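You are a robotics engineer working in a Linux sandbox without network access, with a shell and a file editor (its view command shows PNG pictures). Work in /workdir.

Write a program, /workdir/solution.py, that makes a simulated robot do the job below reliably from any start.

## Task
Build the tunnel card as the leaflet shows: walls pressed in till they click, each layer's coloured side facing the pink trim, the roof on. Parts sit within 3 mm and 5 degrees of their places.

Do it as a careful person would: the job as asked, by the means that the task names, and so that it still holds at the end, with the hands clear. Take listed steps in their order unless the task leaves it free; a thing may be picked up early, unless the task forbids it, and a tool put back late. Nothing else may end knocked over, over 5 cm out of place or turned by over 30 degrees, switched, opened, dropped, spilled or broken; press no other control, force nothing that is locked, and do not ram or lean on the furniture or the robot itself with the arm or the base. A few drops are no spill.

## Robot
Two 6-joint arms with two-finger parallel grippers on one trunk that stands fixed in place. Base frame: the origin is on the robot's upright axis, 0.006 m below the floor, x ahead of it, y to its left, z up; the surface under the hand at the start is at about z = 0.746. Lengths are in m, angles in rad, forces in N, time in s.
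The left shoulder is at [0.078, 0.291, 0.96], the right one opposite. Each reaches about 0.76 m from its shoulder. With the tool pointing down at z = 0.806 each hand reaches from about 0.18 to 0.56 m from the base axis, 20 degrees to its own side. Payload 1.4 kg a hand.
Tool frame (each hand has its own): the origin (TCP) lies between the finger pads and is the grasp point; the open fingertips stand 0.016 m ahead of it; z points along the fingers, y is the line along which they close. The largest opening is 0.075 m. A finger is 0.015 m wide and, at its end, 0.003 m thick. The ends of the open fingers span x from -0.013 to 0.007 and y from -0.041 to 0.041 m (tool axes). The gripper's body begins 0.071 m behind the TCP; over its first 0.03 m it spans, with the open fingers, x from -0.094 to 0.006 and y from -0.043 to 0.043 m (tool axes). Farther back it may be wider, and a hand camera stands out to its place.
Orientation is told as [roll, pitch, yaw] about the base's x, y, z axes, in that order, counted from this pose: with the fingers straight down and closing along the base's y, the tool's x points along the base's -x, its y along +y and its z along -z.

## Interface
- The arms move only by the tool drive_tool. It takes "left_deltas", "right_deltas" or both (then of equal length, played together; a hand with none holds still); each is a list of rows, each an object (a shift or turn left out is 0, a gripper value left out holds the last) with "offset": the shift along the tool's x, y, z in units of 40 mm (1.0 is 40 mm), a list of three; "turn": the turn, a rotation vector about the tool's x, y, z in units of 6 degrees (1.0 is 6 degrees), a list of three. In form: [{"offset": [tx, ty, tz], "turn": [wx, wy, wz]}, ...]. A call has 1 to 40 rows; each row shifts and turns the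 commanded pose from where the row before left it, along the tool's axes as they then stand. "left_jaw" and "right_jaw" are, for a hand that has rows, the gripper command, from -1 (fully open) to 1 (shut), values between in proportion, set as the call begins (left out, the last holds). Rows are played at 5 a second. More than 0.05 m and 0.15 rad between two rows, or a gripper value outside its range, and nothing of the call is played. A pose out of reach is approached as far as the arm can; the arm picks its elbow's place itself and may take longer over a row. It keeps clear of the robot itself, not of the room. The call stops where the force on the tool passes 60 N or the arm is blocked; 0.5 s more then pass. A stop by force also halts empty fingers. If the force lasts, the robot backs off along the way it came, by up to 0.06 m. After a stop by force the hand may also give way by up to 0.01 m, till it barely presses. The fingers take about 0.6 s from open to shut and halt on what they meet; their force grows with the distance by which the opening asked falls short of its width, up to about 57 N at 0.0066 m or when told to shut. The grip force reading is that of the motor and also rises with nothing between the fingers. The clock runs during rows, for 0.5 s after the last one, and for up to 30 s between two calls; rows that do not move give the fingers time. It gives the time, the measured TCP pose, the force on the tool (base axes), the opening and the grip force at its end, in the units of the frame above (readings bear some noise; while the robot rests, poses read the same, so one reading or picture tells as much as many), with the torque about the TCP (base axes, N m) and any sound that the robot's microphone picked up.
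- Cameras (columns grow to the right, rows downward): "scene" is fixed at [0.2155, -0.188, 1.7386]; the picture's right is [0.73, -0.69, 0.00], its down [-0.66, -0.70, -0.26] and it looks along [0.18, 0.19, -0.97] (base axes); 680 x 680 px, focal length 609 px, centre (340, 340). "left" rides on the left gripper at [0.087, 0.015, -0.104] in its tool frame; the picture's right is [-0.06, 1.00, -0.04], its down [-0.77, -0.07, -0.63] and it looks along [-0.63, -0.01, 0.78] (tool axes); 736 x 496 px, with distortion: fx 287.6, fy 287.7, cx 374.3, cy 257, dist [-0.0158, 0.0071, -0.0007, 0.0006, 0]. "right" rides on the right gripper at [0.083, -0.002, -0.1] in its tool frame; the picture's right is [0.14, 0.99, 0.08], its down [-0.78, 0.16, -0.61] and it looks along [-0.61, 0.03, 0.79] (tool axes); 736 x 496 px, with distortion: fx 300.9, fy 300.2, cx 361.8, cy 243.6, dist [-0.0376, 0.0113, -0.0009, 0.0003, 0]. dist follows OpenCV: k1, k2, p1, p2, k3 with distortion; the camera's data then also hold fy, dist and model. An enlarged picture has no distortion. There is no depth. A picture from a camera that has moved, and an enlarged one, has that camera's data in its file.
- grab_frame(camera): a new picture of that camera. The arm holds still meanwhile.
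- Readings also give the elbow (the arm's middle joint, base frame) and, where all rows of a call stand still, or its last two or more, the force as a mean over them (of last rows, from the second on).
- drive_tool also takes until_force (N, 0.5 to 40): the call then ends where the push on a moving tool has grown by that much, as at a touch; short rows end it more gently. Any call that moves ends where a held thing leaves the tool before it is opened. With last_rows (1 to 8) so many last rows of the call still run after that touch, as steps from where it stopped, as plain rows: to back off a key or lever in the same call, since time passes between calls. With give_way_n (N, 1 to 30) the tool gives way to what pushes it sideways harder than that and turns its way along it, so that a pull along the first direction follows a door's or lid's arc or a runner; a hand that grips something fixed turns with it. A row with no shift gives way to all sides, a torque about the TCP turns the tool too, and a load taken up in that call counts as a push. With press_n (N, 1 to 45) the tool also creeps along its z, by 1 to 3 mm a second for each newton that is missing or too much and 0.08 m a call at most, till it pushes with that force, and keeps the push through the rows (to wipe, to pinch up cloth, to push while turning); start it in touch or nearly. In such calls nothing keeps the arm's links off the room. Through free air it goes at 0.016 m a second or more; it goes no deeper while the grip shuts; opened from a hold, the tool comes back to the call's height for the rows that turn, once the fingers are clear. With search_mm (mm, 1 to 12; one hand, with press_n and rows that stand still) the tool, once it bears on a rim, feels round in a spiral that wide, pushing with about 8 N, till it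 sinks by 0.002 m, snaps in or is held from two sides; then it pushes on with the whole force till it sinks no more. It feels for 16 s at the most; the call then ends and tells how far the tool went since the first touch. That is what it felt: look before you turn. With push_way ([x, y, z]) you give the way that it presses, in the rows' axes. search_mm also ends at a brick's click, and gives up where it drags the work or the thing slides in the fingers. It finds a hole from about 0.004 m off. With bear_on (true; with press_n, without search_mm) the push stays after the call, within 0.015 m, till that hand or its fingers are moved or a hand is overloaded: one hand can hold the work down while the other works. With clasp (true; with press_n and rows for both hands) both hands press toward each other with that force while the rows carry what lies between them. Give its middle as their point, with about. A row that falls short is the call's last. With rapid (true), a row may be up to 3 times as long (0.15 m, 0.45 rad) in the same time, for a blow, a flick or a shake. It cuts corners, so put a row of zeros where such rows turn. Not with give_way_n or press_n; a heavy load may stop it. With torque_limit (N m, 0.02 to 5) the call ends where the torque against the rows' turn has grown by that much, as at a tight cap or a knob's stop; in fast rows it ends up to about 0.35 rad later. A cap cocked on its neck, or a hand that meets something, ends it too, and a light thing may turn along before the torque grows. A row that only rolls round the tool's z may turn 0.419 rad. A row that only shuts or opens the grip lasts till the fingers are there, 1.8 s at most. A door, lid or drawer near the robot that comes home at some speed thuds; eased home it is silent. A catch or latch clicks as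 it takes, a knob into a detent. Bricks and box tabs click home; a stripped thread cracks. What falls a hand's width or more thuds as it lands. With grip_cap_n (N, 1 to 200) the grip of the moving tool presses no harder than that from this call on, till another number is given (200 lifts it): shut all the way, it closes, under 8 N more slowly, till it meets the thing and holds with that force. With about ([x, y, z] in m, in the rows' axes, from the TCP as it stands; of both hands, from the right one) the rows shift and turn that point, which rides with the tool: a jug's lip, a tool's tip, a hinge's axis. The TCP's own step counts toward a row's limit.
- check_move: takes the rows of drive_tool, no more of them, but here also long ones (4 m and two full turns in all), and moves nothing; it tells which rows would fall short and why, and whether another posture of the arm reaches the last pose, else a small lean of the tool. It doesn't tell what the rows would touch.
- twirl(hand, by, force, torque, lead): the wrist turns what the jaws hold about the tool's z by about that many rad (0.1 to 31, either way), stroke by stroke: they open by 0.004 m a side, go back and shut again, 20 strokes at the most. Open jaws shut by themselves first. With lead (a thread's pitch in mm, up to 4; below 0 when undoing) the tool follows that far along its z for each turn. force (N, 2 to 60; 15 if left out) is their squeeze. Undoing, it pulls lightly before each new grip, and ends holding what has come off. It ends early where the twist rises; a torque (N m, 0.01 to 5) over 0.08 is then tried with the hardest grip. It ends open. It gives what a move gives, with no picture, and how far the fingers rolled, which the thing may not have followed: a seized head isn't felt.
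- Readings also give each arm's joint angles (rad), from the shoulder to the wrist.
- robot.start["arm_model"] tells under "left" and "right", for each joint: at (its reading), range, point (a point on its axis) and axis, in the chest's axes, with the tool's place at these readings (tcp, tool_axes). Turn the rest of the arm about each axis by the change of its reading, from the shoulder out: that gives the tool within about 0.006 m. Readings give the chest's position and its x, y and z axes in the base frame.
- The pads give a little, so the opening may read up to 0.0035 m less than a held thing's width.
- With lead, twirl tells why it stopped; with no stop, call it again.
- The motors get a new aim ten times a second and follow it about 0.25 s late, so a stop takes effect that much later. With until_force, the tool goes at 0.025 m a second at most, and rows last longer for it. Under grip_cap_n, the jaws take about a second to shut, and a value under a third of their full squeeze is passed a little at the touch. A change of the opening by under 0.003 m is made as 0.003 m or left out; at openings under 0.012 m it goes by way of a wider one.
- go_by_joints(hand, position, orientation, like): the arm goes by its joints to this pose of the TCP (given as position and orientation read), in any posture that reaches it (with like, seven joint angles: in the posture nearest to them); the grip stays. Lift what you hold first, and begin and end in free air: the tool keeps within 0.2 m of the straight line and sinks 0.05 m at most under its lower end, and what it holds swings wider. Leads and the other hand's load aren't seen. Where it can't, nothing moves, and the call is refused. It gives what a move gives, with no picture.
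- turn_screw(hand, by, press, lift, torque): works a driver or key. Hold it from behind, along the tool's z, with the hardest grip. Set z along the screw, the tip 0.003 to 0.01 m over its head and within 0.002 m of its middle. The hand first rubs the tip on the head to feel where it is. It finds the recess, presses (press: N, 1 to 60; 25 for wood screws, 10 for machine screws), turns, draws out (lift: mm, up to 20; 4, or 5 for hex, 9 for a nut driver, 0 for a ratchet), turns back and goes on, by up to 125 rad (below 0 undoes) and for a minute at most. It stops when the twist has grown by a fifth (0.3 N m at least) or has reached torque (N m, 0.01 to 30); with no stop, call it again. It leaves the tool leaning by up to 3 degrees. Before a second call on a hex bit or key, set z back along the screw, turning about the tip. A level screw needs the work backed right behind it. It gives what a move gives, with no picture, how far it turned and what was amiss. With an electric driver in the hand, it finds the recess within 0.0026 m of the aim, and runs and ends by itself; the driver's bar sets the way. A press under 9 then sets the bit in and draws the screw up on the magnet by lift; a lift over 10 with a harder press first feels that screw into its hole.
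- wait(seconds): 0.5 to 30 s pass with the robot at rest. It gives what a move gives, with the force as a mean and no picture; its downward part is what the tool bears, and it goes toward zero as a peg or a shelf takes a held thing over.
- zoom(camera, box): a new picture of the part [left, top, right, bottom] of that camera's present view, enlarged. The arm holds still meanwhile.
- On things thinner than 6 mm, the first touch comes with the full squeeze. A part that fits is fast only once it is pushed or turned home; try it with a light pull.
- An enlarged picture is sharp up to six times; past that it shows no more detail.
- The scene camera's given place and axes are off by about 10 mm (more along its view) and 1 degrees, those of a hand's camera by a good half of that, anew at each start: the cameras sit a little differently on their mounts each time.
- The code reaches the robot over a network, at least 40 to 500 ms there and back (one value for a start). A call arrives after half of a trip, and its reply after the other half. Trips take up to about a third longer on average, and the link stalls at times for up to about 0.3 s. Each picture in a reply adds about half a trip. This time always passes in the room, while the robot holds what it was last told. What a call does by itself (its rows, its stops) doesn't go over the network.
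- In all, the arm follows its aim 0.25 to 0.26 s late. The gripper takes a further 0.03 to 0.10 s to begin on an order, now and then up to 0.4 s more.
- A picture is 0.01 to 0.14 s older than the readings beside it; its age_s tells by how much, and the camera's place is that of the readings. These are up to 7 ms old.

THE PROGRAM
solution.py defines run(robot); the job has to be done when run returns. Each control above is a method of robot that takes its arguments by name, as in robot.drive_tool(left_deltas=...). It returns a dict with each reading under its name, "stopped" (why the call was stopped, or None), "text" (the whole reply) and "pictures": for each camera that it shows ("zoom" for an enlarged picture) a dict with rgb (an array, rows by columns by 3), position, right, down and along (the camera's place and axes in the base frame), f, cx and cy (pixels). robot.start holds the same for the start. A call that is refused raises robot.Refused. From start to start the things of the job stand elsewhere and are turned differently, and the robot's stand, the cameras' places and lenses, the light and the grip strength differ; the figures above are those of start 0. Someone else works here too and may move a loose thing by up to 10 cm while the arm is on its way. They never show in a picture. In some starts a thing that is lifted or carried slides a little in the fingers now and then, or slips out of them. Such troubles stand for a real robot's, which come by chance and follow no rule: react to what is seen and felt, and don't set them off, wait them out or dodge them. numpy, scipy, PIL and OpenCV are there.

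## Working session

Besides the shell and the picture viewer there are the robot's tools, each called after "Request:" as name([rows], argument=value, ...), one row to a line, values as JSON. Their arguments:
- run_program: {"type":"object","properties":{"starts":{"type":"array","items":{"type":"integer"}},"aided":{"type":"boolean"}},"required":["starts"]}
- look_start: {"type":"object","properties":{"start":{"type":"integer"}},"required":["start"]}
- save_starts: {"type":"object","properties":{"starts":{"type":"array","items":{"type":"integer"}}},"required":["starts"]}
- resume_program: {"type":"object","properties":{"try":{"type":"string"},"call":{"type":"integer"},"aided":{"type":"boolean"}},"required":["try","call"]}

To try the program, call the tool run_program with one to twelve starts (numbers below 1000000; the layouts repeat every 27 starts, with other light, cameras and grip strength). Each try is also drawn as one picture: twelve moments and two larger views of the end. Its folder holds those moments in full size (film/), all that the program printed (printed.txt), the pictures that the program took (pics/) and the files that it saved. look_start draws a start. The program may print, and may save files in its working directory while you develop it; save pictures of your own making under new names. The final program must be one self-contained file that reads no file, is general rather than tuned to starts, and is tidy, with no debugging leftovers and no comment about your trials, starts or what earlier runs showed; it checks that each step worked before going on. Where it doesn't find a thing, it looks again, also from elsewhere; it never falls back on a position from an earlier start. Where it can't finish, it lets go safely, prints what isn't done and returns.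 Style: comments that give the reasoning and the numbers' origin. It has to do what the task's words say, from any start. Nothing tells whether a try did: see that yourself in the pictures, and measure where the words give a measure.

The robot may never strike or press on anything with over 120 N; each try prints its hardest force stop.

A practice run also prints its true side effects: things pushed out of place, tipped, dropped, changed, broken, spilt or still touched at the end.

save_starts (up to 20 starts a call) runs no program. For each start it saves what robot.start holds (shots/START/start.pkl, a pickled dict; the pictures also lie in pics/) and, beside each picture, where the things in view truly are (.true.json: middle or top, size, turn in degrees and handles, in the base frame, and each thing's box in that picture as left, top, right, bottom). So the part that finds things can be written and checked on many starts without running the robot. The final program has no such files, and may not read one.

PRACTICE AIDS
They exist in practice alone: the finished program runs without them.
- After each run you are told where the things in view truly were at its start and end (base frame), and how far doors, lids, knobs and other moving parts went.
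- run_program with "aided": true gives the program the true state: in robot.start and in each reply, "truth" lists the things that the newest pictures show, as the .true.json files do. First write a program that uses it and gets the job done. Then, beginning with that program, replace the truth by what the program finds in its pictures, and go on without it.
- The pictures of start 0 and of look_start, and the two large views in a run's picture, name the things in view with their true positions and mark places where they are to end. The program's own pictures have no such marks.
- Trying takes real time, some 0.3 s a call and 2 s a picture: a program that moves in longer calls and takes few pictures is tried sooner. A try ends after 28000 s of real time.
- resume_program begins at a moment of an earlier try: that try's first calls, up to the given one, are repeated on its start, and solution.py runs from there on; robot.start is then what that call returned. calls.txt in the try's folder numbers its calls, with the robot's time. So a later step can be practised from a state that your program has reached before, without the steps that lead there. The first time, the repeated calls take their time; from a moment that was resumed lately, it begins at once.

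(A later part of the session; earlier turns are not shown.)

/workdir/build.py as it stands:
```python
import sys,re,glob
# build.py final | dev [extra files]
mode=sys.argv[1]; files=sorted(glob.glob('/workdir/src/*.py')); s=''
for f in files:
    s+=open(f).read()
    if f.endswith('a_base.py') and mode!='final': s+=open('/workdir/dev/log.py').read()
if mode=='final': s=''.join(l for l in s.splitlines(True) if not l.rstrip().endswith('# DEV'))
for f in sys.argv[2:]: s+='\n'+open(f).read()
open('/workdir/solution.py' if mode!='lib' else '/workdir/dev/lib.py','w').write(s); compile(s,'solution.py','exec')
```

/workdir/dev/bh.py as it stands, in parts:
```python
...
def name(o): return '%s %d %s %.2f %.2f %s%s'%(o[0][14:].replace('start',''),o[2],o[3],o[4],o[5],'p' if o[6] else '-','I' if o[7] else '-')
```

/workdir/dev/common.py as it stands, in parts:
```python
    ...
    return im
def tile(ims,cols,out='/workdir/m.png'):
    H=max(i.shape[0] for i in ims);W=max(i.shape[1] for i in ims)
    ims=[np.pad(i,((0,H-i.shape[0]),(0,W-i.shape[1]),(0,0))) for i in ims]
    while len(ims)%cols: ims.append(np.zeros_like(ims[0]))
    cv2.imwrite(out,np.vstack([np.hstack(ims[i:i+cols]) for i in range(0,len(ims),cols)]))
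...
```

Request:
run_program(starts=[156,157,158,159,160,161,162,163,164,165,166,167])

```text
start 156: the program ran to its end; ended at 640 s after 486 calls; force stops 0; side effects: none; picture: runs/084_start156/film.png
truly, at the start (base frame, m): orange sky layer middle [0.393, -0.326, 0.789], turned -89.0 degrees; purple hill layer middle [0.558, 0.05, 0.781], turned -89.0 degrees; teal tree layer middle [0.386, 0.048, 0.784], turned -89.0 degrees; pink tulip layer middle [0.479, -0.325, 0.787], turned -89.0 degrees; cream window layer middle [0.468, 0.049, 0.789], turned -89.0 degrees; tunnel card roof middle [0.56, -0.366, 0.758], turned -68.0 degrees; white grooved wall middle [0.487, 0.172, 0.796], turned 91.0 degrees; white grooved wall middle [0.436, -0.449, 0.796], turned 91.0 degrees; tunnel card base middle [0.474, -0.138, 0.75], turned -89.0 degrees; blue project board middle [0.472, -0.138, 0.749], turned -89.0 degrees; beech feed block middle [0.395, 0.636, 0.761], turned -132.0 degrees; black hand wheel middle [0.537, 0.632, 0.777], turned -129.0 degrees; black bearing clamp middle [0.401, 0.722, 0.744], turned -86.0 degrees; silver bearing block middle [0.4, 0.772, 0.755], turned -89.0 degrees
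truly, at the end (base frame, m): orange sky layer middle [0.501, -0.145, 0.8], turned -89.0 degrees; purple hill layer middle [0.491, -0.146, 0.793], turned -89.0 degrees; teal tree layer middle [0.482, -0.146, 0.796], turned -89.0 degrees; pink tulip layer middle [0.472, -0.146, 0.799], turned -89.0 degrees; cream window layer middle [0.463, -0.146, 0.801], turned -89.0 degrees; tunnel card roof middle [0.482, -0.145, 0.852], turned 91.0 degrees; white grooved wall middle [0.481, -0.084, 0.8], turned 90.0 degrees; white grooved wall middle [0.482, -0.208, 0.8], turned 91.0 degrees; tunnel card base middle [0.474, -0.146, 0.75], turned -89.0 degrees; blue project board middle [0.472, -0.138, 0.749], turned -89.0 degrees; beech feed block middle [0.395, 0.636, 0.761], turned -132.0 degrees
The tunnel card is built.

start 157: the program ran to its end; ended at 835 s after 623 calls; force stops 0; side effects: none; picture: runs/084_start157/film.png
truly, at the start (base frame, m): orange sky layer middle [0.411, -0.312, 0.788], turned -90.0 degrees; purple hill layer middle [0.576, 0.062, 0.781], turned -90.0 degrees; teal tree layer middle [0.404, 0.061, 0.783], turned -90.0 degrees; pink tulip layer middle [0.495, -0.312, 0.787], turned -90.0 degrees; cream window layer middle [0.488, 0.061, 0.789], turned -90.0 degrees; tunnel card roof middle [0.583, -0.341, 0.758], turned -90.0 degrees; white grooved wall middle [0.507, 0.184, 0.796], turned 90.0 degrees; white grooved wall middle [0.451, -0.435, 0.796], turned 90.0 degrees; beech feed block middle [0.471, 0.65, 0.76], turned -130.0 degrees; black bearing clamp middle [0.424, 0.735, 0.744], turned -86.0 degrees; black hand wheel middle [0.56, 0.647, 0.775], turned -96.0 degrees; silver bearing block middle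 [0.424, 0.785, 0.754], turned -89.0 degrees
truly, at the end (base frame, m): orange sky layer middle [0.518, -0.139, 0.8], turned -92.0 degrees; purple hill layer middle [0.508, -0.138, 0.793], turned -92.0 degrees; teal tree layer middle [0.499, -0.138, 0.795], turned -92.0 degrees; pink tulip layer middle [0.489, -0.138, 0.799], turned -92.0 degrees; cream window layer middle [0.479, -0.138, 0.801], turned -92.0 degrees; tunnel card roof middle [0.499, -0.138, 0.851], turned -92.0 degrees; white grooved wall middle [0.5, -0.077, 0.8], turned 89.0 degrees; white grooved wall middle [0.497, -0.201, 0.8], turned 88.0 degrees; tunnel card base middle [0.491, -0.139, 0.75], turned -92.0 degrees; blue project board middle [0.489, -0.126, 0.749], turned -90.0 degrees
The tunnel card is built.

start 158: the program ran to its end; ended at 705 s after 493 calls; force stops 0; side effects: none; picture: runs/084_start158/film.png
truly, at the start (base frame, m): orange sky layer middle [0.37, -0.154, 0.781], turned -87.0 degrees; purple hill layer middle [0.514, 0.219, 0.774], turned -87.0 degrees; teal tree layer middle [0.346, 0.21, 0.777], turned -87.0 degrees; pink tulip layer middle [0.451, -0.15, 0.78], turned -87.0 degrees; cream window layer middle [0.428, 0.214, 0.782], turned -87.0 degrees; tunnel card roof middle [0.546, -0.182, 0.752], turned 92.0 degrees; white grooved wall middle [0.454, 0.336, 0.789], turned 92.0 degrees; white grooved wall middle [0.414, -0.272, 0.789], turned 93.0 degrees; tunnel card base middle [0.439, 0.032, 0.744], turned -87.0 degrees; blue project board middle [0.437, 0.032, 0.743], turned -87.0 degrees
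truly, at the end (base frame, m): orange sky layer middle [0.467, 0.033, 0.793], turned -89.0 degrees; purple hill layer middle [0.458, 0.033, 0.786], turned -89.0 degrees; teal tree layer middle [0.449, 0.033, 0.788], turned -89.0 degrees; pink tulip layer middle [0.439, 0.033, 0.792], turned -89.0 degrees; cream window layer middle [0.429, 0.033, 0.794], turned -89.0 degrees; tunnel card roof middle [0.448, 0.033, 0.843], turned 91.0 degrees; white grooved wall middle [0.447, 0.093, 0.793], turned 91.0 degrees; white grooved wall middle [0.449, -0.027, 0.793], turned 91.0 degrees; tunnel card base middle [0.441, 0.033, 0.744], turned -89.0 degrees; blue project board middle [0.437, 0.032, 0.743], turned -87.0 degrees
Setback: the purple layer is not in its place.
The tunnel card is built.

start 159: the program ran to its end; ended at 787 s after 521 calls; force stops 0; side effects: none; picture: runs/084_start159/film.png
truly, at the start (base frame, m): orange sky layer middle [0.414, -0.203, 0.8], turned -93.0 degrees; purple hill layer middle [0.602, 0.165, 0.792], turned -93.0 degrees; teal tree layer middle [0.429, 0.174, 0.795], turned -93.0 degrees; pink tulip layer middle [0.5, -0.207, 0.799], turned -93.0 degrees; cream window layer middle [0.511, 0.169, 0.801], turned -93.0 degrees; tunnel card roof middle [0.596, -0.242, 0.769], turned -139.0 degrees; white grooved wall middle [0.538, 0.292, 0.807], turned 87.0 degrees; white grooved wall middle [0.462, -0.302, 0.807], turned -87.0 degrees; tunnel card base middle [0.506, -0.019, 0.761], turned -93.0 degrees; blue project board middle [0.504, -0.019, 0.76], turned -93.0 degrees
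truly, at the end (base frame, m): orange sky layer middle [0.512, -0.02, 0.812], turned -89.0 degrees; purple hill layer middle [0.503, -0.02, 0.804], turned -89.0 degrees; teal tree layer middle [0.492, -0.02, 0.807], turned -90.0 degrees; pink tulip layer middle [0.483, -0.02, 0.81], turned -89.0 degrees; cream window layer middle [0.473, -0.02, 0.812], turned -90.0 degrees; tunnel card roof middle [0.493, -0.02, 0.863], turned -89.0 degrees; white grooved wall middle [0.492, 0.042, 0.811], turned 90.0 degrees; white grooved wall middle [0.493, -0.083, 0.811], turned -89.0 degrees; tunnel card base middle [0.485, -0.02, 0.761], turned -89.0 degrees; blue project board middle [0.483, -0.018, 0.76], turned -90.0 degrees
The tunnel card is built.

start 160: the program ran to its end; ended at 745 s after 459 calls; force stops 0; side effects: none; picture: runs/084_start160/film.png
truly, at the start (base frame, m): orange sky layer middle [0.349, -0.226, 0.8], turned -90.0 degrees; purple hill layer middle [0.517, 0.152, 0.792], turned -90.0 degrees; teal tree layer middle [0.343, 0.153, 0.795], turned -90.0 degrees; pink tulip layer middle [0.432, -0.226, 0.798], turned -90.0 degrees; cream window layer middle [0.426, 0.152, 0.8], turned -90.0 degrees; tunnel card roof middle [0.521, -0.265, 0.769], turned 121.0 degrees; white grooved wall middle [0.457, 0.251, 0.807], turned 89.0 degrees; white grooved wall middle [0.387, -0.351, 0.807], turned 90.0 degrees; tunnel card base middle [0.429, -0.037, 0.761], turned -90.0 degrees; blue project board middle [0.427, -0.037, 0.76], turned -90.0 degrees
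truly, at the end (base frame, m): orange sky layer middle [0.441, -0.039, 0.812], turned -93.0 degrees; purple hill layer middle [0.433, -0.037, 0.804], turned -91.0 degrees; teal tree layer middle [0.427, -0.035, 0.807], turned -88.0 degrees; pink tulip layer middle [0.402, -0.223, 0.798], turned -93.0 degrees; cream window layer middle [0.418, 0.155, 0.8], turned -93.0 degrees; tunnel card roof middle [0.491, -0.267, 0.769], turned 118.0 degrees; white grooved wall middle [0.424, 0.026, 0.811], turned 87.0 degrees; white grooved wall middle [0.417, -0.1, 0.811], turned 87.0 degrees; tunnel card base middle [0.413, -0.037, 0.761], turned -93.0 degrees; blue project board middle [0.409, -0.035, 0.76], turned -93.0 degrees
Setback: the teal layer is not in its place.
Setback: the teal layer is not to be found.
Setback: the teal layer can't be taken where it is.
Setback: the teal layer is not to be found.
Setback: the teal layer is not to be found.
Not built in: teal layer, pink layer, cream layer, roof

start 161: the program ran to its end; ended at 675 s after 535 calls; force stops 0; side effects: none; picture: runs/084_start161/film.png
truly, at the start (base frame, m): orange sky layer middle [0.447, -0.106, 0.796], turned -84.0 degrees; purple hill layer middle [0.564, 0.268, 0.789], turned -84.0 degrees; teal tree layer middle [0.4, 0.249, 0.792], turned -84.0 degrees; pink tulip layer middle [0.525, -0.097, 0.795], turned -84.0 degrees; cream window layer middle [0.48, 0.258, 0.797], turned -84.0 degrees; tunnel card roof middle [0.622, -0.123, 0.767], turned 65.0 degrees; white grooved wall middle [0.485, 0.377, 0.804], turned 96.0 degrees; white grooved wall middle [0.496, -0.219, 0.804], turned 96.0 degrees; tunnel card base middle [0.502, 0.08, 0.76], turned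 -84.0 degrees; blue project board middle [0.5, 0.08, 0.759], turned -84.0 degrees
truly, at the end (base frame, m): orange sky layer middle [0.526, 0.08, 0.808], turned -84.0 degrees; purple hill layer middle [0.517, 0.079, 0.801], turned -84.0 degrees; teal tree layer middle [0.508, 0.078, 0.803], turned -84.0 degrees; pink tulip layer middle [0.498, 0.077, 0.806], turned -84.0 degrees; cream window layer middle [0.49, 0.076, 0.808], turned -85.0 degrees; tunnel card roof middle [0.509, 0.077, 0.857], turned 96.0 degrees; white grooved wall middle [0.502, 0.137, 0.807], turned 96.0 degrees; white grooved wall middle [0.514, 0.019, 0.807], turned 96.0 degrees; tunnel card base middle [0.5, 0.077, 0.76], turned -84.0 degrees; blue project board middle [0.5, 0.08, 0.759], turned -84.0 degrees
The tunnel card is built.

start 162: the program ran to its end; ended at 641 s after 445 calls; force stops 0; side effects: none; picture: runs/084_start162/film.png
truly, at the start (base frame, m): orange sky layer middle [0.38, -0.215, 0.797], turned -94.0 degrees; purple hill layer middle [0.57, 0.143, 0.79], turned -94.0 degrees; teal tree layer middle [0.4, 0.155, 0.793], turned -94.0 degrees; pink tulip layer middle [0.461, -0.22, 0.796], turned -94.0 degrees; cream window layer middle [0.482, 0.149, 0.798], turned -94.0 degrees; tunnel card roof middle [0.549, -0.272, 0.767], turned 83.0 degrees; white grooved wall middle [0.511, 0.269, 0.805], turned 86.0 degrees; white grooved wall middle [0.409, -0.339, 0.805], turned 86.0 degrees; tunnel card base middle [0.472, -0.036, 0.76], turned -94.0 degrees; blue project board middle [0.47, -0.036, 0.759], turned -94.0 degrees
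truly, at the end (base frame, m): orange sky layer middle [0.496, -0.044, 0.809], turned -95.0 degrees; purple hill layer middle [0.486, -0.043, 0.802], turned -94.0 degrees; teal tree layer middle [0.477, -0.043, 0.804], turned -95.0 degrees; pink tulip layer middle [0.467, -0.041, 0.808], turned -95.0 degrees; cream window layer middle [0.457, -0.041, 0.81], turned -94.0 degrees; tunnel card roof middle [0.476, -0.043, 0.86], turned 85.0 degrees; white grooved wall middle [0.482, 0.019, 0.809], turned 85.0 degrees; white grooved wall middle [0.471, -0.104, 0.809], turned 85.0 degrees; tunnel card base middle [0.469, -0.042, 0.76], turned -95.0 degrees; blue project board middle [0.47, -0.036, 0.759], turned -94.0 degrees
The tunnel card is built.

start 163: the program ran to its end; ended at 579 s after 428 calls; force stops 0; side effects: none; picture: runs/084_start163/film.png
truly, at the start (base frame, m): orange sky layer middle [0.352, -0.17, 0.783], turned -92.0 degrees; purple hill layer middle [0.526, 0.189, 0.776], turned -92.0 degrees; teal tree layer middle [0.358, 0.195, 0.778], turned -92.0 degrees; pink tulip layer middle [0.432, -0.173, 0.782], turned -92.0 degrees; cream window layer middle [0.438, 0.192, 0.784], turned -92.0 degrees; tunnel card roof middle [0.505, -0.21, 0.754], turned 113.0 degrees; white grooved wall middle [0.454, 0.286, 0.791], turned 77.0 degrees; white grooved wall middle [0.384, -0.292, 0.791], turned 88.0 degrees; tunnel card base middle [0.435, 0.009, 0.746], turned -92.0 degrees; blue project board middle [0.433, 0.01, 0.745], turned -92.0 degrees; tunnel card leaflet middle [0.717, 0.082, 0.865], turned -93.0 degrees
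truly, at the end (base frame, m): orange sky layer middle [0.462, 0.007, 0.795], turned -92.0 degrees; purple hill layer middle [0.453, 0.007, 0.788], turned -92.0 degrees; teal tree layer middle [0.443, 0.007, 0.79], turned -92.0 degrees; pink tulip layer middle [0.434, 0.008, 0.793], turned -92.0 degrees; cream window layer middle [0.424, 0.008, 0.795], turned -92.0 degrees; tunnel card roof middle [0.444, 0.007, 0.845], turned -92.0 degrees; white grooved wall middle [0.445, 0.067, 0.794], turned 88.0 degrees; white grooved wall middle [0.441, -0.054, 0.794], turned 88.0 degrees; tunnel card base middle [0.435, 0.007, 0.746], turned -92.0 degrees; blue project board middle [0.433, 0.01, 0.745], turned -92.0 degrees
The tunnel card is built.

start 164: the program ran to its end; ended at 542 s after 427 calls; force stops 0; side effects: none; picture: runs/084_start164/film.png
truly, at the start (base frame, m): orange sky layer middle [0.35, -0.221, 0.799], turned -93.0 degrees; purple hill layer middle [0.534, 0.14, 0.791], turned -93.0 degrees; teal tree layer middle [0.363, 0.15, 0.794], turned -93.0 degrees; pink tulip layer middle [0.431, -0.225, 0.797], turned -93.0 degrees; cream window layer middle [0.448, 0.145, 0.799], turned -93.0 degrees; tunnel card roof middle [0.517, -0.259, 0.769], turned -93.0 degrees; white grooved wall middle [0.472, 0.265, 0.806], turned 87.0 degrees; white grooved wall middle [0.381, -0.345, 0.806], turned 87.0 degrees; tunnel card base middle [0.438, -0.04, 0.761], turned -93.0 degrees; blue project board middle [0.436, -0.04, 0.76], turned -93.0 degrees; tunnel card leaflet middle [0.723, -0.021, 0.88], turned -94.0 degrees
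truly, at the end (base frame, m): orange sky layer middle [0.464, -0.044, 0.81], turned -93.0 degrees; purple hill layer middle [0.454, -0.042, 0.803], turned -93.0 degrees; teal tree layer middle [0.446, -0.042, 0.805], turned -93.0 degrees; pink tulip layer middle [0.435, -0.042, 0.809], turned -93.0 degrees; cream window layer middle [0.426, -0.042, 0.811], turned -93.0 degrees; tunnel card roof middle [0.446, -0.043, 0.861], turned -93.0 degrees; white grooved wall middle [0.448, 0.019, 0.81], turned 87.0 degrees; white grooved wall middle [0.442, -0.104, 0.81], turned 87.0 degrees; tunnel card base middle [0.437, -0.042, 0.761], turned -93.0 degrees; blue project board middle [0.436, -0.04, 0.76], turned -93.0 degrees
The tunnel card is built.

start 165: the program ran to its end; ended at 721 s after 466 calls; force stops 0; side effects: none; picture: runs/084_start165/film.png
truly, at the start (base frame, m): orange sky layer middle [0.39, -0.247, 0.794], turned -84.0 degrees; purple hill layer middle [0.52, 0.144, 0.786], turned -84.0 degrees; teal tree layer middle [0.348, 0.127, 0.789], turned -84.0 degrees; pink tulip layer middle [0.474, -0.238, 0.792], turned -84.0 degrees; cream window layer middle [0.432, 0.135, 0.794], turned -84.0 degrees; tunnel card roof middle [0.566, -0.259, 0.763], turned -84.0 degrees; white grooved wall middle [0.422, 0.285, 0.801], turned 90.0 degrees; white grooved wall middle [0.442, -0.366, 0.801], turned 96.0 degrees; tunnel card base middle [0.453, -0.052, 0.755], turned -84.0 degrees; blue project board middle [0.451, -0.052, 0.754], turned -84.0 degrees
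truly, at the end (base frame, m): orange sky layer middle [0.481, -0.053, 0.805], turned -85.0 degrees; purple hill layer middle [0.471, -0.053, 0.798], turned -85.0 degrees; teal tree layer middle [0.462, -0.054, 0.801], turned -85.0 degrees; pink tulip layer middle [0.451, -0.055, 0.804], turned -85.0 degrees; cream window layer middle [0.442, -0.056, 0.806], turned -86.0 degrees; tunnel card roof middle [0.462, -0.055, 0.857], turned -85.0 degrees; white grooved wall middle [0.456, 0.008, 0.805], turned 95.0 degrees; white grooved wall middle [0.466, -0.116, 0.805], turned 95.0 degrees; tunnel card base middle [0.453, -0.055, 0.755], turned -85.0 degrees; blue project board middle [0.451, -0.052, 0.754], turned -84.0 degrees
The tunnel card is built.

start 166: the program ran to its end; ended at 791 s after 576 calls; force stops 0; side effects: none; picture: runs/084_start166/film.png
truly, at the start (base frame, m): orange sky layer middle [0.315, -0.2, 0.787], turned -97.0 degrees; purple hill layer middle [0.511, 0.133, 0.78], turned -97.0 degrees; teal tree layer middle [0.35, 0.151, 0.783], turned -97.0 degrees; pink tulip layer middle [0.393, -0.209, 0.786], turned -97.0 degrees; cream window layer middle [0.429, 0.142, 0.788], turned -97.0 degrees; tunnel card roof middle [0.473, -0.246, 0.759], turned -97.0 degrees; white grooved wall middle [0.46, 0.255, 0.794], turned 83.0 degrees; white grooved wall middle [0.338, -0.32, 0.794], turned 83.0 degrees; tunnel card base middle [0.41, -0.033, 0.751], turned -97.0 degrees; blue project board middle [0.408, -0.033, 0.75], turned -97.0 degrees; tunnel card leaflet middle [0.702, -0.009, 0.871], turned -95.0 degrees
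truly, at the end (base frame, m): orange sky layer middle [0.442, -0.035, 0.798], turned -100.0 degrees; purple hill layer middle [0.433, -0.033, 0.792], turned -100.0 degrees; teal tree layer middle [0.424, -0.031, 0.794], turned -101.0 degrees; pink tulip layer middle [0.415, -0.029, 0.797], turned -100.0 degrees; cream window layer middle [0.406, -0.028, 0.799], turned -100.0 degrees; tunnel card roof middle [0.423, -0.032, 0.847], turned -100.0 degrees; white grooved wall middle [0.435, 0.026, 0.798], turned 79.0 degrees; white grooved wall middle [0.414, -0.089, 0.798], turned 80.0 degrees; tunnel card base middle [0.417, -0.03, 0.751], turned -100.0 degrees; blue project board middle [0.408, -0.033, 0.75], turned -97.0 degrees
The tunnel card is built.

start 167: the program ran to its end; ended at 527 s after 421 calls; force stops 0; side effects: none; picture: runs/084_start167/film.png
truly, at the start (base frame, m): orange sky layer middle [0.366, -0.279, 0.793], turned -87.0 degrees; purple hill layer middle [0.51, 0.106, 0.785], turned -87.0 degrees; teal tree layer middle [0.337, 0.096, 0.788], turned -87.0 degrees; pink tulip layer middle [0.448, -0.274, 0.792], turned -87.0 degrees; cream window layer middle [0.422, 0.101, 0.794], turned -87.0 degrees; tunnel card roof middle [0.533, -0.324, 0.762], turned 100.0 degrees; white grooved wall middle [0.434, 0.225, 0.8], turned 93.0 degrees; white grooved wall middle [0.41, -0.4, 0.8], turned 93.0 degrees; tunnel card base middle [0.434, -0.087, 0.754], turned -87.0 degrees; blue project board middle [0.432, -0.087, 0.753], turned -87.0 degrees; tunnel card leaflet middle [0.705, -0.071, 0.873], turned -90.0 degrees
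truly, at the end (base frame, m): orange sky layer middle [0.461, -0.085, 0.805], turned -87.0 degrees; purple hill layer middle [0.452, -0.085, 0.797], turned -87.0 degrees; teal tree layer middle [0.444, -0.086, 0.8], turned -88.0 degrees; pink tulip layer middle [0.432, -0.087, 0.803], turned -87.0 degrees; cream window layer middle [0.422, -0.087, 0.805], turned -87.0 degrees; tunnel card roof middle [0.441, -0.087, 0.856], turned 93.0 degrees; white grooved wall middle [0.438, -0.024, 0.804], turned 93.0 degrees; white grooved wall middle [0.445, -0.149, 0.804], turned 93.0 degrees; tunnel card base middle [0.434, -0.087, 0.754], turned -87.0 degrees; blue project board middle [0.432, -0.087, 0.753], turned -87.0 degrees; beech feed block middle [0.324, 0.685, 0.767], turned -52.0 degrees
The tunnel card is built.
```

View /workdir/runs/084_start160/film.png

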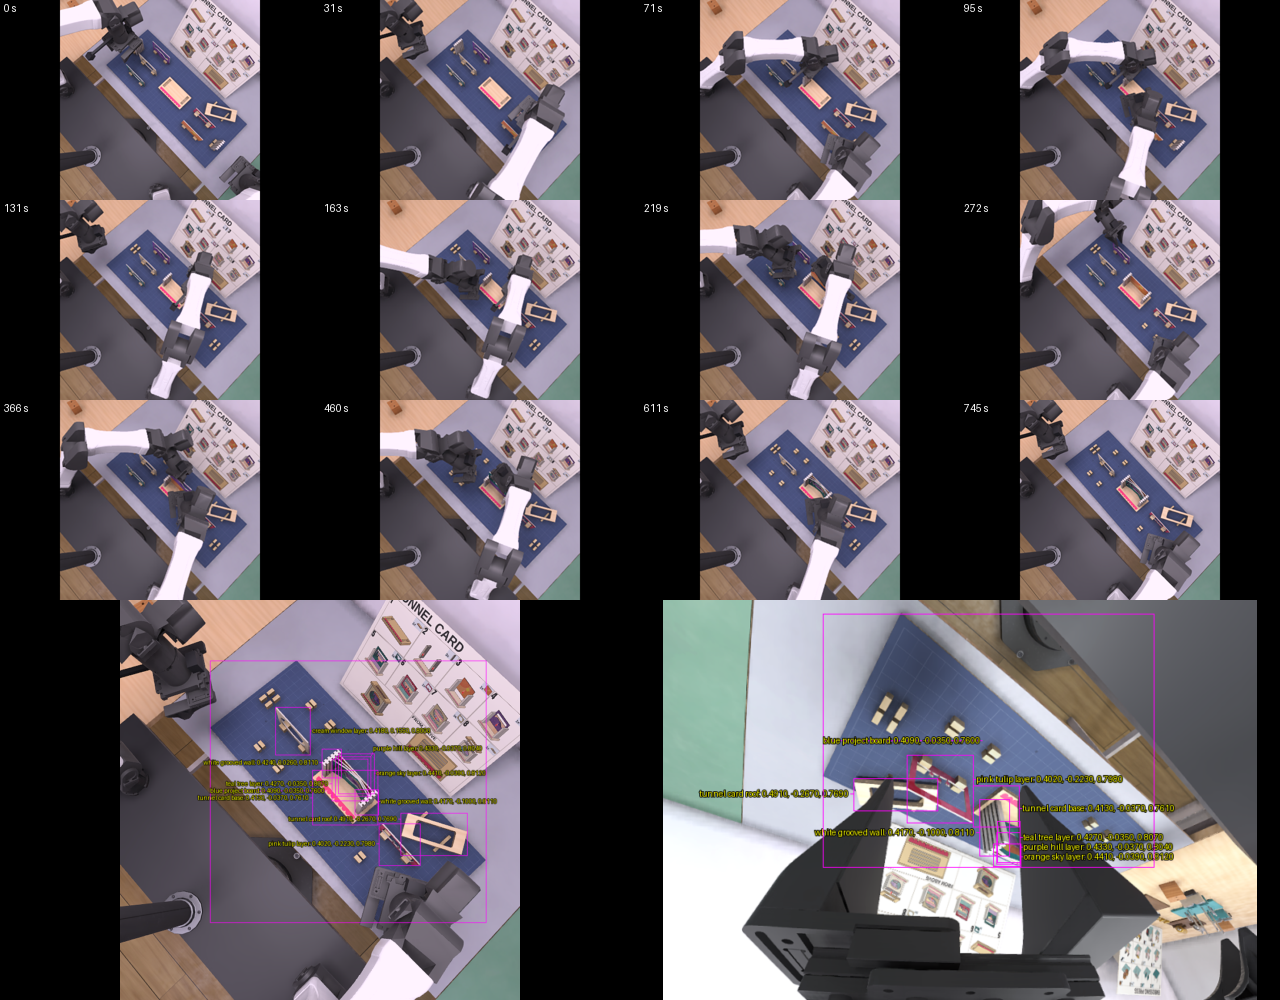

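```bash
cd /workdir && cp solution.py final_084.py; ls runs/084_start160 runs/084_start160/pics | grep -v json | tr '\n' ' ' | cut -c1-3000; echo; sed -n '240,330p' runs/084_start160/calls.txt | cut -c1-110
```

```text
runs/084_start160: calls.txt film film.png pics printed.txt solution.py  runs/084_start160/pics: 000_left.png 000_right.png 000_scene.png 001_left.png 002_right.png 007_left.png 009_left.png 012_left.png 014_left.png 017_left.png 020_right.png 023_right.png 025_right.png 028_right.png 030_right.png 036_left.png 045_right.png 046_left.png 049_right.png 050_zoom.png 051_zoom.png 061_zoom.png 062_zoom.png 079_left.png 080_right.png 081_zoom.png 082_zoom.png 086_right.png 095_left.png 096_right.png 098_left.png 100_zoom.png 101_zoom.png 118_left.png 119_zoom.png 120_zoom.png 132_zoom.png 133_zoom.png 149_left.png 150_right.png 151_zoom.png 152_zoom.png 156_right.png 164_left.png 165_right.png 167_left.png 168_zoom.png 170_zoom.png 181_zoom.png 183_zoom.png 213_left.png 214_right.png 215_zoom.png 216_zoom.png 220_left.png 228_right.png 229_left.png 231_right.png 232_zoom.png 233_zoom.png 242_zoom.png 243_zoom.png 254_right.png 255_zoom.png 256_zoom.png 272_zoom.png 273_zoom.png 302_left.png 303_right.png 304_zoom.png 305_zoom.png 309_right.png 316_left.png 317_right.png 320_left.png 321_zoom.png 322_zoom.png 337_zoom.png 338_zoom.png 369_left.png 370_right.png 371_zoom.png 372_zoom.png 376_left.png 379_right.png 380_left.png 381_right.png 382_zoom.png 383_zoom.png 402_left.png 403_right.png 404_zoom.png 405_zoom.png 406_left.png 407_right.png 408_zoom.png 409_zoom.png 410_left.png 411_right.png 412_zoom.png 413_zoom.png 414_zoom.png 416_zoom.png 420_left.png 422_right.png 423_left.png 424_right.png 425_zoom.png 426_zoom.png 427_zoom.png 428_zoom.png 433_right.png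 435_right.png 437_right.png 441_left.png 443_left.png 445_left.png 449_right.png 465_left.png 467_left.png 469_left.png 472_left.png 474_left.png 477_right.png 479_right.png 481_right.png 483_right.png 485_right.png 490_right.png 492_right.png 495_right.png 499_right.png 501_right.png 503_right.png 

240 346.9 s zoom
241 365.7 s drive_tool
242 367.0 s drive_tool
243 368.1 s drive_tool
244 369.1 s drive_tool
245 370.1 s drive_tool
246 371.2 s drive_tool
247 372.2 s drive_tool
248 373.3 s drive_tool
249 374.4 s drive_tool
250 375.4 s drive_tool
251 376.4 s drive_tool
252 377.5 s drive_tool
253 378.6 s drive_tool
254 379.6 s drive_tool
255 380.7 s drive_tool
256 381.8 s drive_tool
257 382.8 s drive_tool
258 383.9 s drive_tool
259 384.9 s drive_tool
260 386.0 s drive_tool
261 387.1 s drive_tool
262 388.1 s drive_tool
263 389.2 s drive_tool
264 390.2 s drive_tool
265 391.9 s drive_tool
266 394.3 s drive_tool
267 394.4 s grab_frame
268 394.7 s grab_frame
269 395.1 s zoom
270 395.4 s zoom
271 414.3 s drive_tool
272 417.2 s drive_tool
273 417.3 s grab_frame
274 420.7 s drive_tool
275 421.8 s drive_tool
276 423.4 s drive_tool
277 425.3 s drive_tool
278 430.5 s drive_tool
279 433.2 s drive_tool
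280 433.4 s grab_frame
281 433.7 s grab_frame
282 437.0 s drive_tool
283 437.2 s grab_frame
284 437.5 s zoom
285 437.8 s zoom
286 439.4 s drive_tool
287 440.5 s drive_tool
288 441.5 s drive_tool
289 442.6 s drive_tool
290 443.6 s drive_tool
291 444.7 s drive_tool
292 445.7 s drive_tool
293 446.8 s drive_tool
294 447.8 s drive_tool
295 448.9 s drive_tool
296 449.9 s drive_tool
297 451.0 s drive_tool
298 452.0 s drive_tool
299 453.1 s drive_tool
300 453.2 s zoom
301 453.4 s zoom
302 455.1 s drive_tool
303 456.1 s drive_tool
304 457.2 s drive_tool
305 458.2 s drive_tool
306 459.3 s drive_tool
307 460.4 s drive_tool
308 461.4 s drive_tool
309 462.5 s drive_tool
310 463.5 s drive_tool
311 464.6 s drive_tool
312 465.6 s drive_tool
313 466.7 s drive_tool
314 467.8 s drive_tool
315 468.8 s drive_tool
316 469.9 s drive_tool
317 470.9 s drive_tool
318 472.0 s drive_tool
319 473.0 s drive_tool
320 474.1 s drive_tool
321 475.1 s drive_tool
322 476.2 s drive_tool
323 477.2 s drive_tool
324 478.3 s drive_tool
325 479.3 s drive_tool
326 480.4 s drive_tool
327 481.4 s drive_tool
328 483.1 s drive_tool
329 485.6 s drive_tool
330 485.7 s grab_frame
```

```bash
cd /workdir && cat > dev/mont.py <<'E'
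# mont.py RUN name... -> m.png
import sys,cv2,numpy as np
d='/workdir/runs/'+sys.argv[1].replace('_','_start')+'/pics/'
import glob
ims=[]
for n in sys.argv[2:]:
    f=glob.glob(d+n+'_*.png')[0]; im=cv2.resize(cv2.imread(f),(640,431),interpolation=cv2.INTER_AREA); cv2.putText(im,f.split('/')[-1][:-4],(5,20),0,0.6,(0,255,255),2); ims.append(im)
c=2 if len(ims)<=6 else 3
while len(ims)%c: ims.append(ims[0]*0)
cv2.imwrite('/workdir/m.png',np.vstack([np.hstack(ims[i:i+c]) for i in range(0,len(ims),c)]))
E
python3 dev/mont.py 084_160 304 305 337 338 371 372
```

```text
(no output)
```

View /workdir/m.png

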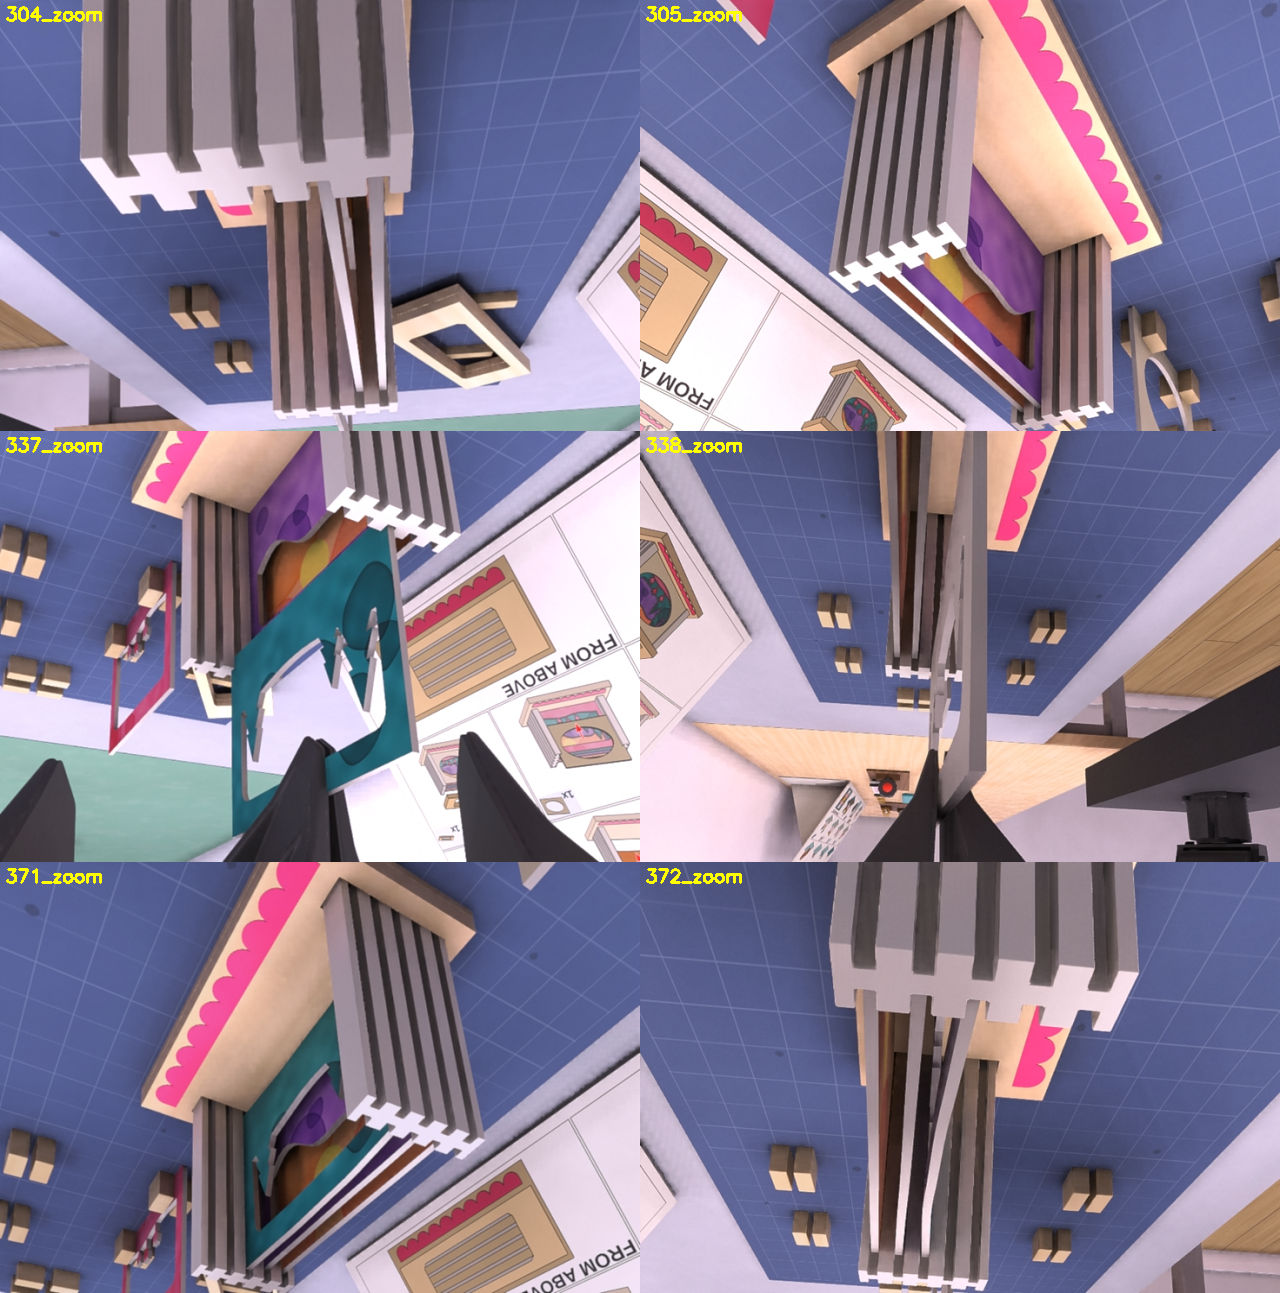

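```bash
cd /workdir && python3 dev/mont.py 084_160 232 272 309 322 383 405
```

```text
(no output)
```

View /workdir/m.png

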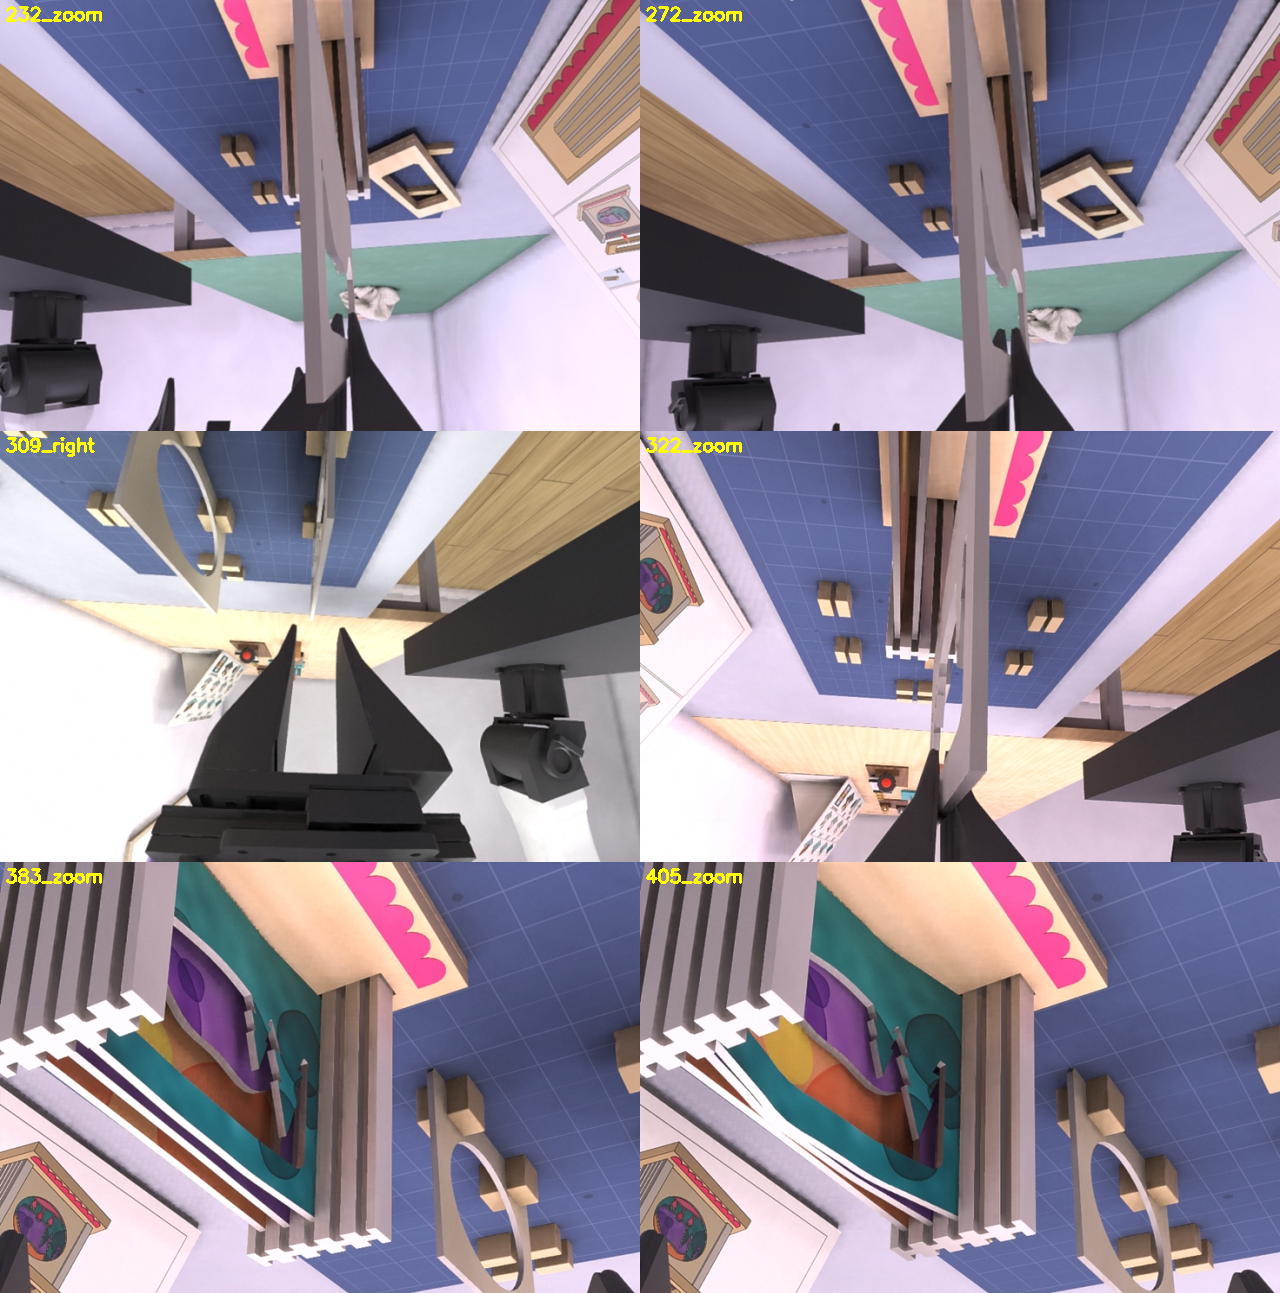

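```bash
cd /workdir && python3 build.py dev
```

```text
(no output)
```

Request:
run_program(starts=[160,108,158], aided=true)

```text
start 160: the program ran to its end; ended at 628 s after 456 calls; force stops 0; side effects: none; picture: runs/085_start160/film.png
truly, at the start (base frame, m): orange sky layer middle [0.349, -0.226, 0.8], turned -90.0 degrees; purple hill layer middle [0.517, 0.152, 0.792], turned -90.0 degrees; teal tree layer middle [0.343, 0.153, 0.795], turned -90.0 degrees; pink tulip layer middle [0.432, -0.226, 0.798], turned -90.0 degrees; cream window layer middle [0.426, 0.152, 0.8], turned -90.0 degrees; tunnel card roof middle [0.521, -0.265, 0.769], turned 121.0 degrees; white grooved wall middle [0.457, 0.251, 0.807], turned 89.0 degrees; white grooved wall middle [0.387, -0.351, 0.807], turned 90.0 degrees; tunnel card base middle [0.429, -0.037, 0.761], turned -90.0 degrees; blue project board middle [0.427, -0.037, 0.76], turned -90.0 degrees
truly, at the end (base frame, m): orange sky layer middle [0.458, -0.04, 0.812], turned -90.0 degrees; purple hill layer middle [0.447, -0.04, 0.804], turned -90.0 degrees; teal tree layer middle [0.439, -0.04, 0.807], turned -90.0 degrees; pink tulip layer middle [0.429, -0.04, 0.81], turned -90.0 degrees; cream window layer middle [0.419, -0.04, 0.812], turned -90.0 degrees; tunnel card roof middle [0.437, -0.04, 0.864], turned -90.0 degrees; white grooved wall middle [0.439, 0.022, 0.811], turned 90.0 degrees; white grooved wall middle [0.438, -0.103, 0.811], turned 90.0 degrees; tunnel card base middle [0.43, -0.04, 0.761], turned -90.0 degrees; blue project board middle [0.427, -0.037, 0.76], turned -90.0 degrees
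The tunnel card is built.

start 108: the program ran to its end; ended at 610 s after 456 calls; force stops 0; side effects: none; picture: runs/085_start108/film.png
truly, at the start (base frame, m): orange sky layer middle [0.38, -0.215, 0.797], turned -94.0 degrees; purple hill layer middle [0.57, 0.143, 0.79], turned -94.0 degrees; teal tree layer middle [0.4, 0.155, 0.793], turned -94.0 degrees; pink tulip layer middle [0.461, -0.22, 0.796], turned -94.0 degrees; cream window layer middle [0.483, 0.149, 0.798], turned -94.0 degrees; tunnel card roof middle [0.549, -0.272, 0.767], turned 83.0 degrees; white grooved wall middle [0.511, 0.269, 0.805], turned 86.0 degrees; white grooved wall middle [0.409, -0.339, 0.805], turned 86.0 degrees; tunnel card base middle [0.472, -0.036, 0.76], turned -94.0 degrees; blue project board middle [0.47, -0.035, 0.759], turned -94.0 degrees
truly, at the end (base frame, m): orange sky layer middle [0.498, -0.042, 0.809], turned -94.0 degrees; purple hill layer middle [0.489, -0.041, 0.802], turned -94.0 degrees; teal tree layer middle [0.48, -0.04, 0.804], turned -94.0 degrees; pink tulip layer middle [0.47, -0.039, 0.808], turned -95.0 degrees; cream window layer middle [0.46, -0.039, 0.81], turned -95.0 degrees; tunnel card roof middle [0.479, -0.041, 0.86], turned 86.0 degrees; white grooved wall middle [0.484, 0.021, 0.809], turned 85.0 degrees; white grooved wall middle [0.474, -0.102, 0.809], turned 86.0 degrees; tunnel card base middle [0.471, -0.04, 0.76], turned -94.0 degrees; blue project board middle [0.47, -0.035, 0.759], turned -94.0 degrees
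The tunnel card is built.

start 158: the program ran to its end; ended at 1054 s after 694 calls; force stops 0; side effects: none; picture: runs/085_start158/film.png
truly, at the start (base frame, m): orange sky layer middle [0.37, -0.154, 0.781], turned -87.0 degrees; purple hill layer middle [0.514, 0.219, 0.774], turned -87.0 degrees; teal tree layer middle [0.346, 0.21, 0.777], turned -87.0 degrees; pink tulip layer middle [0.451, -0.15, 0.78], turned -87.0 degrees; cream window layer middle [0.428, 0.214, 0.782], turned -87.0 degrees; tunnel card roof middle [0.546, -0.182, 0.752], turned 92.0 degrees; white grooved wall middle [0.454, 0.336, 0.789], turned 92.0 degrees; white grooved wall middle [0.414, -0.272, 0.789], turned 93.0 degrees; tunnel card base middle [0.439, 0.032, 0.744], turned -87.0 degrees; blue project board middle [0.437, 0.032, 0.743], turned -87.0 degrees
truly, at the end (base frame, m): orange sky layer middle [0.486, 0.051, 0.793], turned -85.0 degrees; purple hill layer middle [0.477, 0.05, 0.786], turned -85.0 degrees; teal tree layer middle [0.467, 0.048, 0.788], turned -85.0 degrees; pink tulip layer middle [0.457, 0.048, 0.792], turned -85.0 degrees; cream window layer middle [0.448, 0.047, 0.794], turned -85.0 degrees; tunnel card roof middle [0.467, 0.048, 0.843], turned 95.0 degrees; white grooved wall middle [0.462, 0.109, 0.793], turned 95.0 degrees; white grooved wall middle [0.472, -0.012, 0.793], turned 95.0 degrees; tunnel card base middle [0.459, 0.048, 0.744], turned -85.0 degrees; blue project board middle [0.437, 0.032, 0.743], turned -87.0 degrees
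The tunnel card is built.
```

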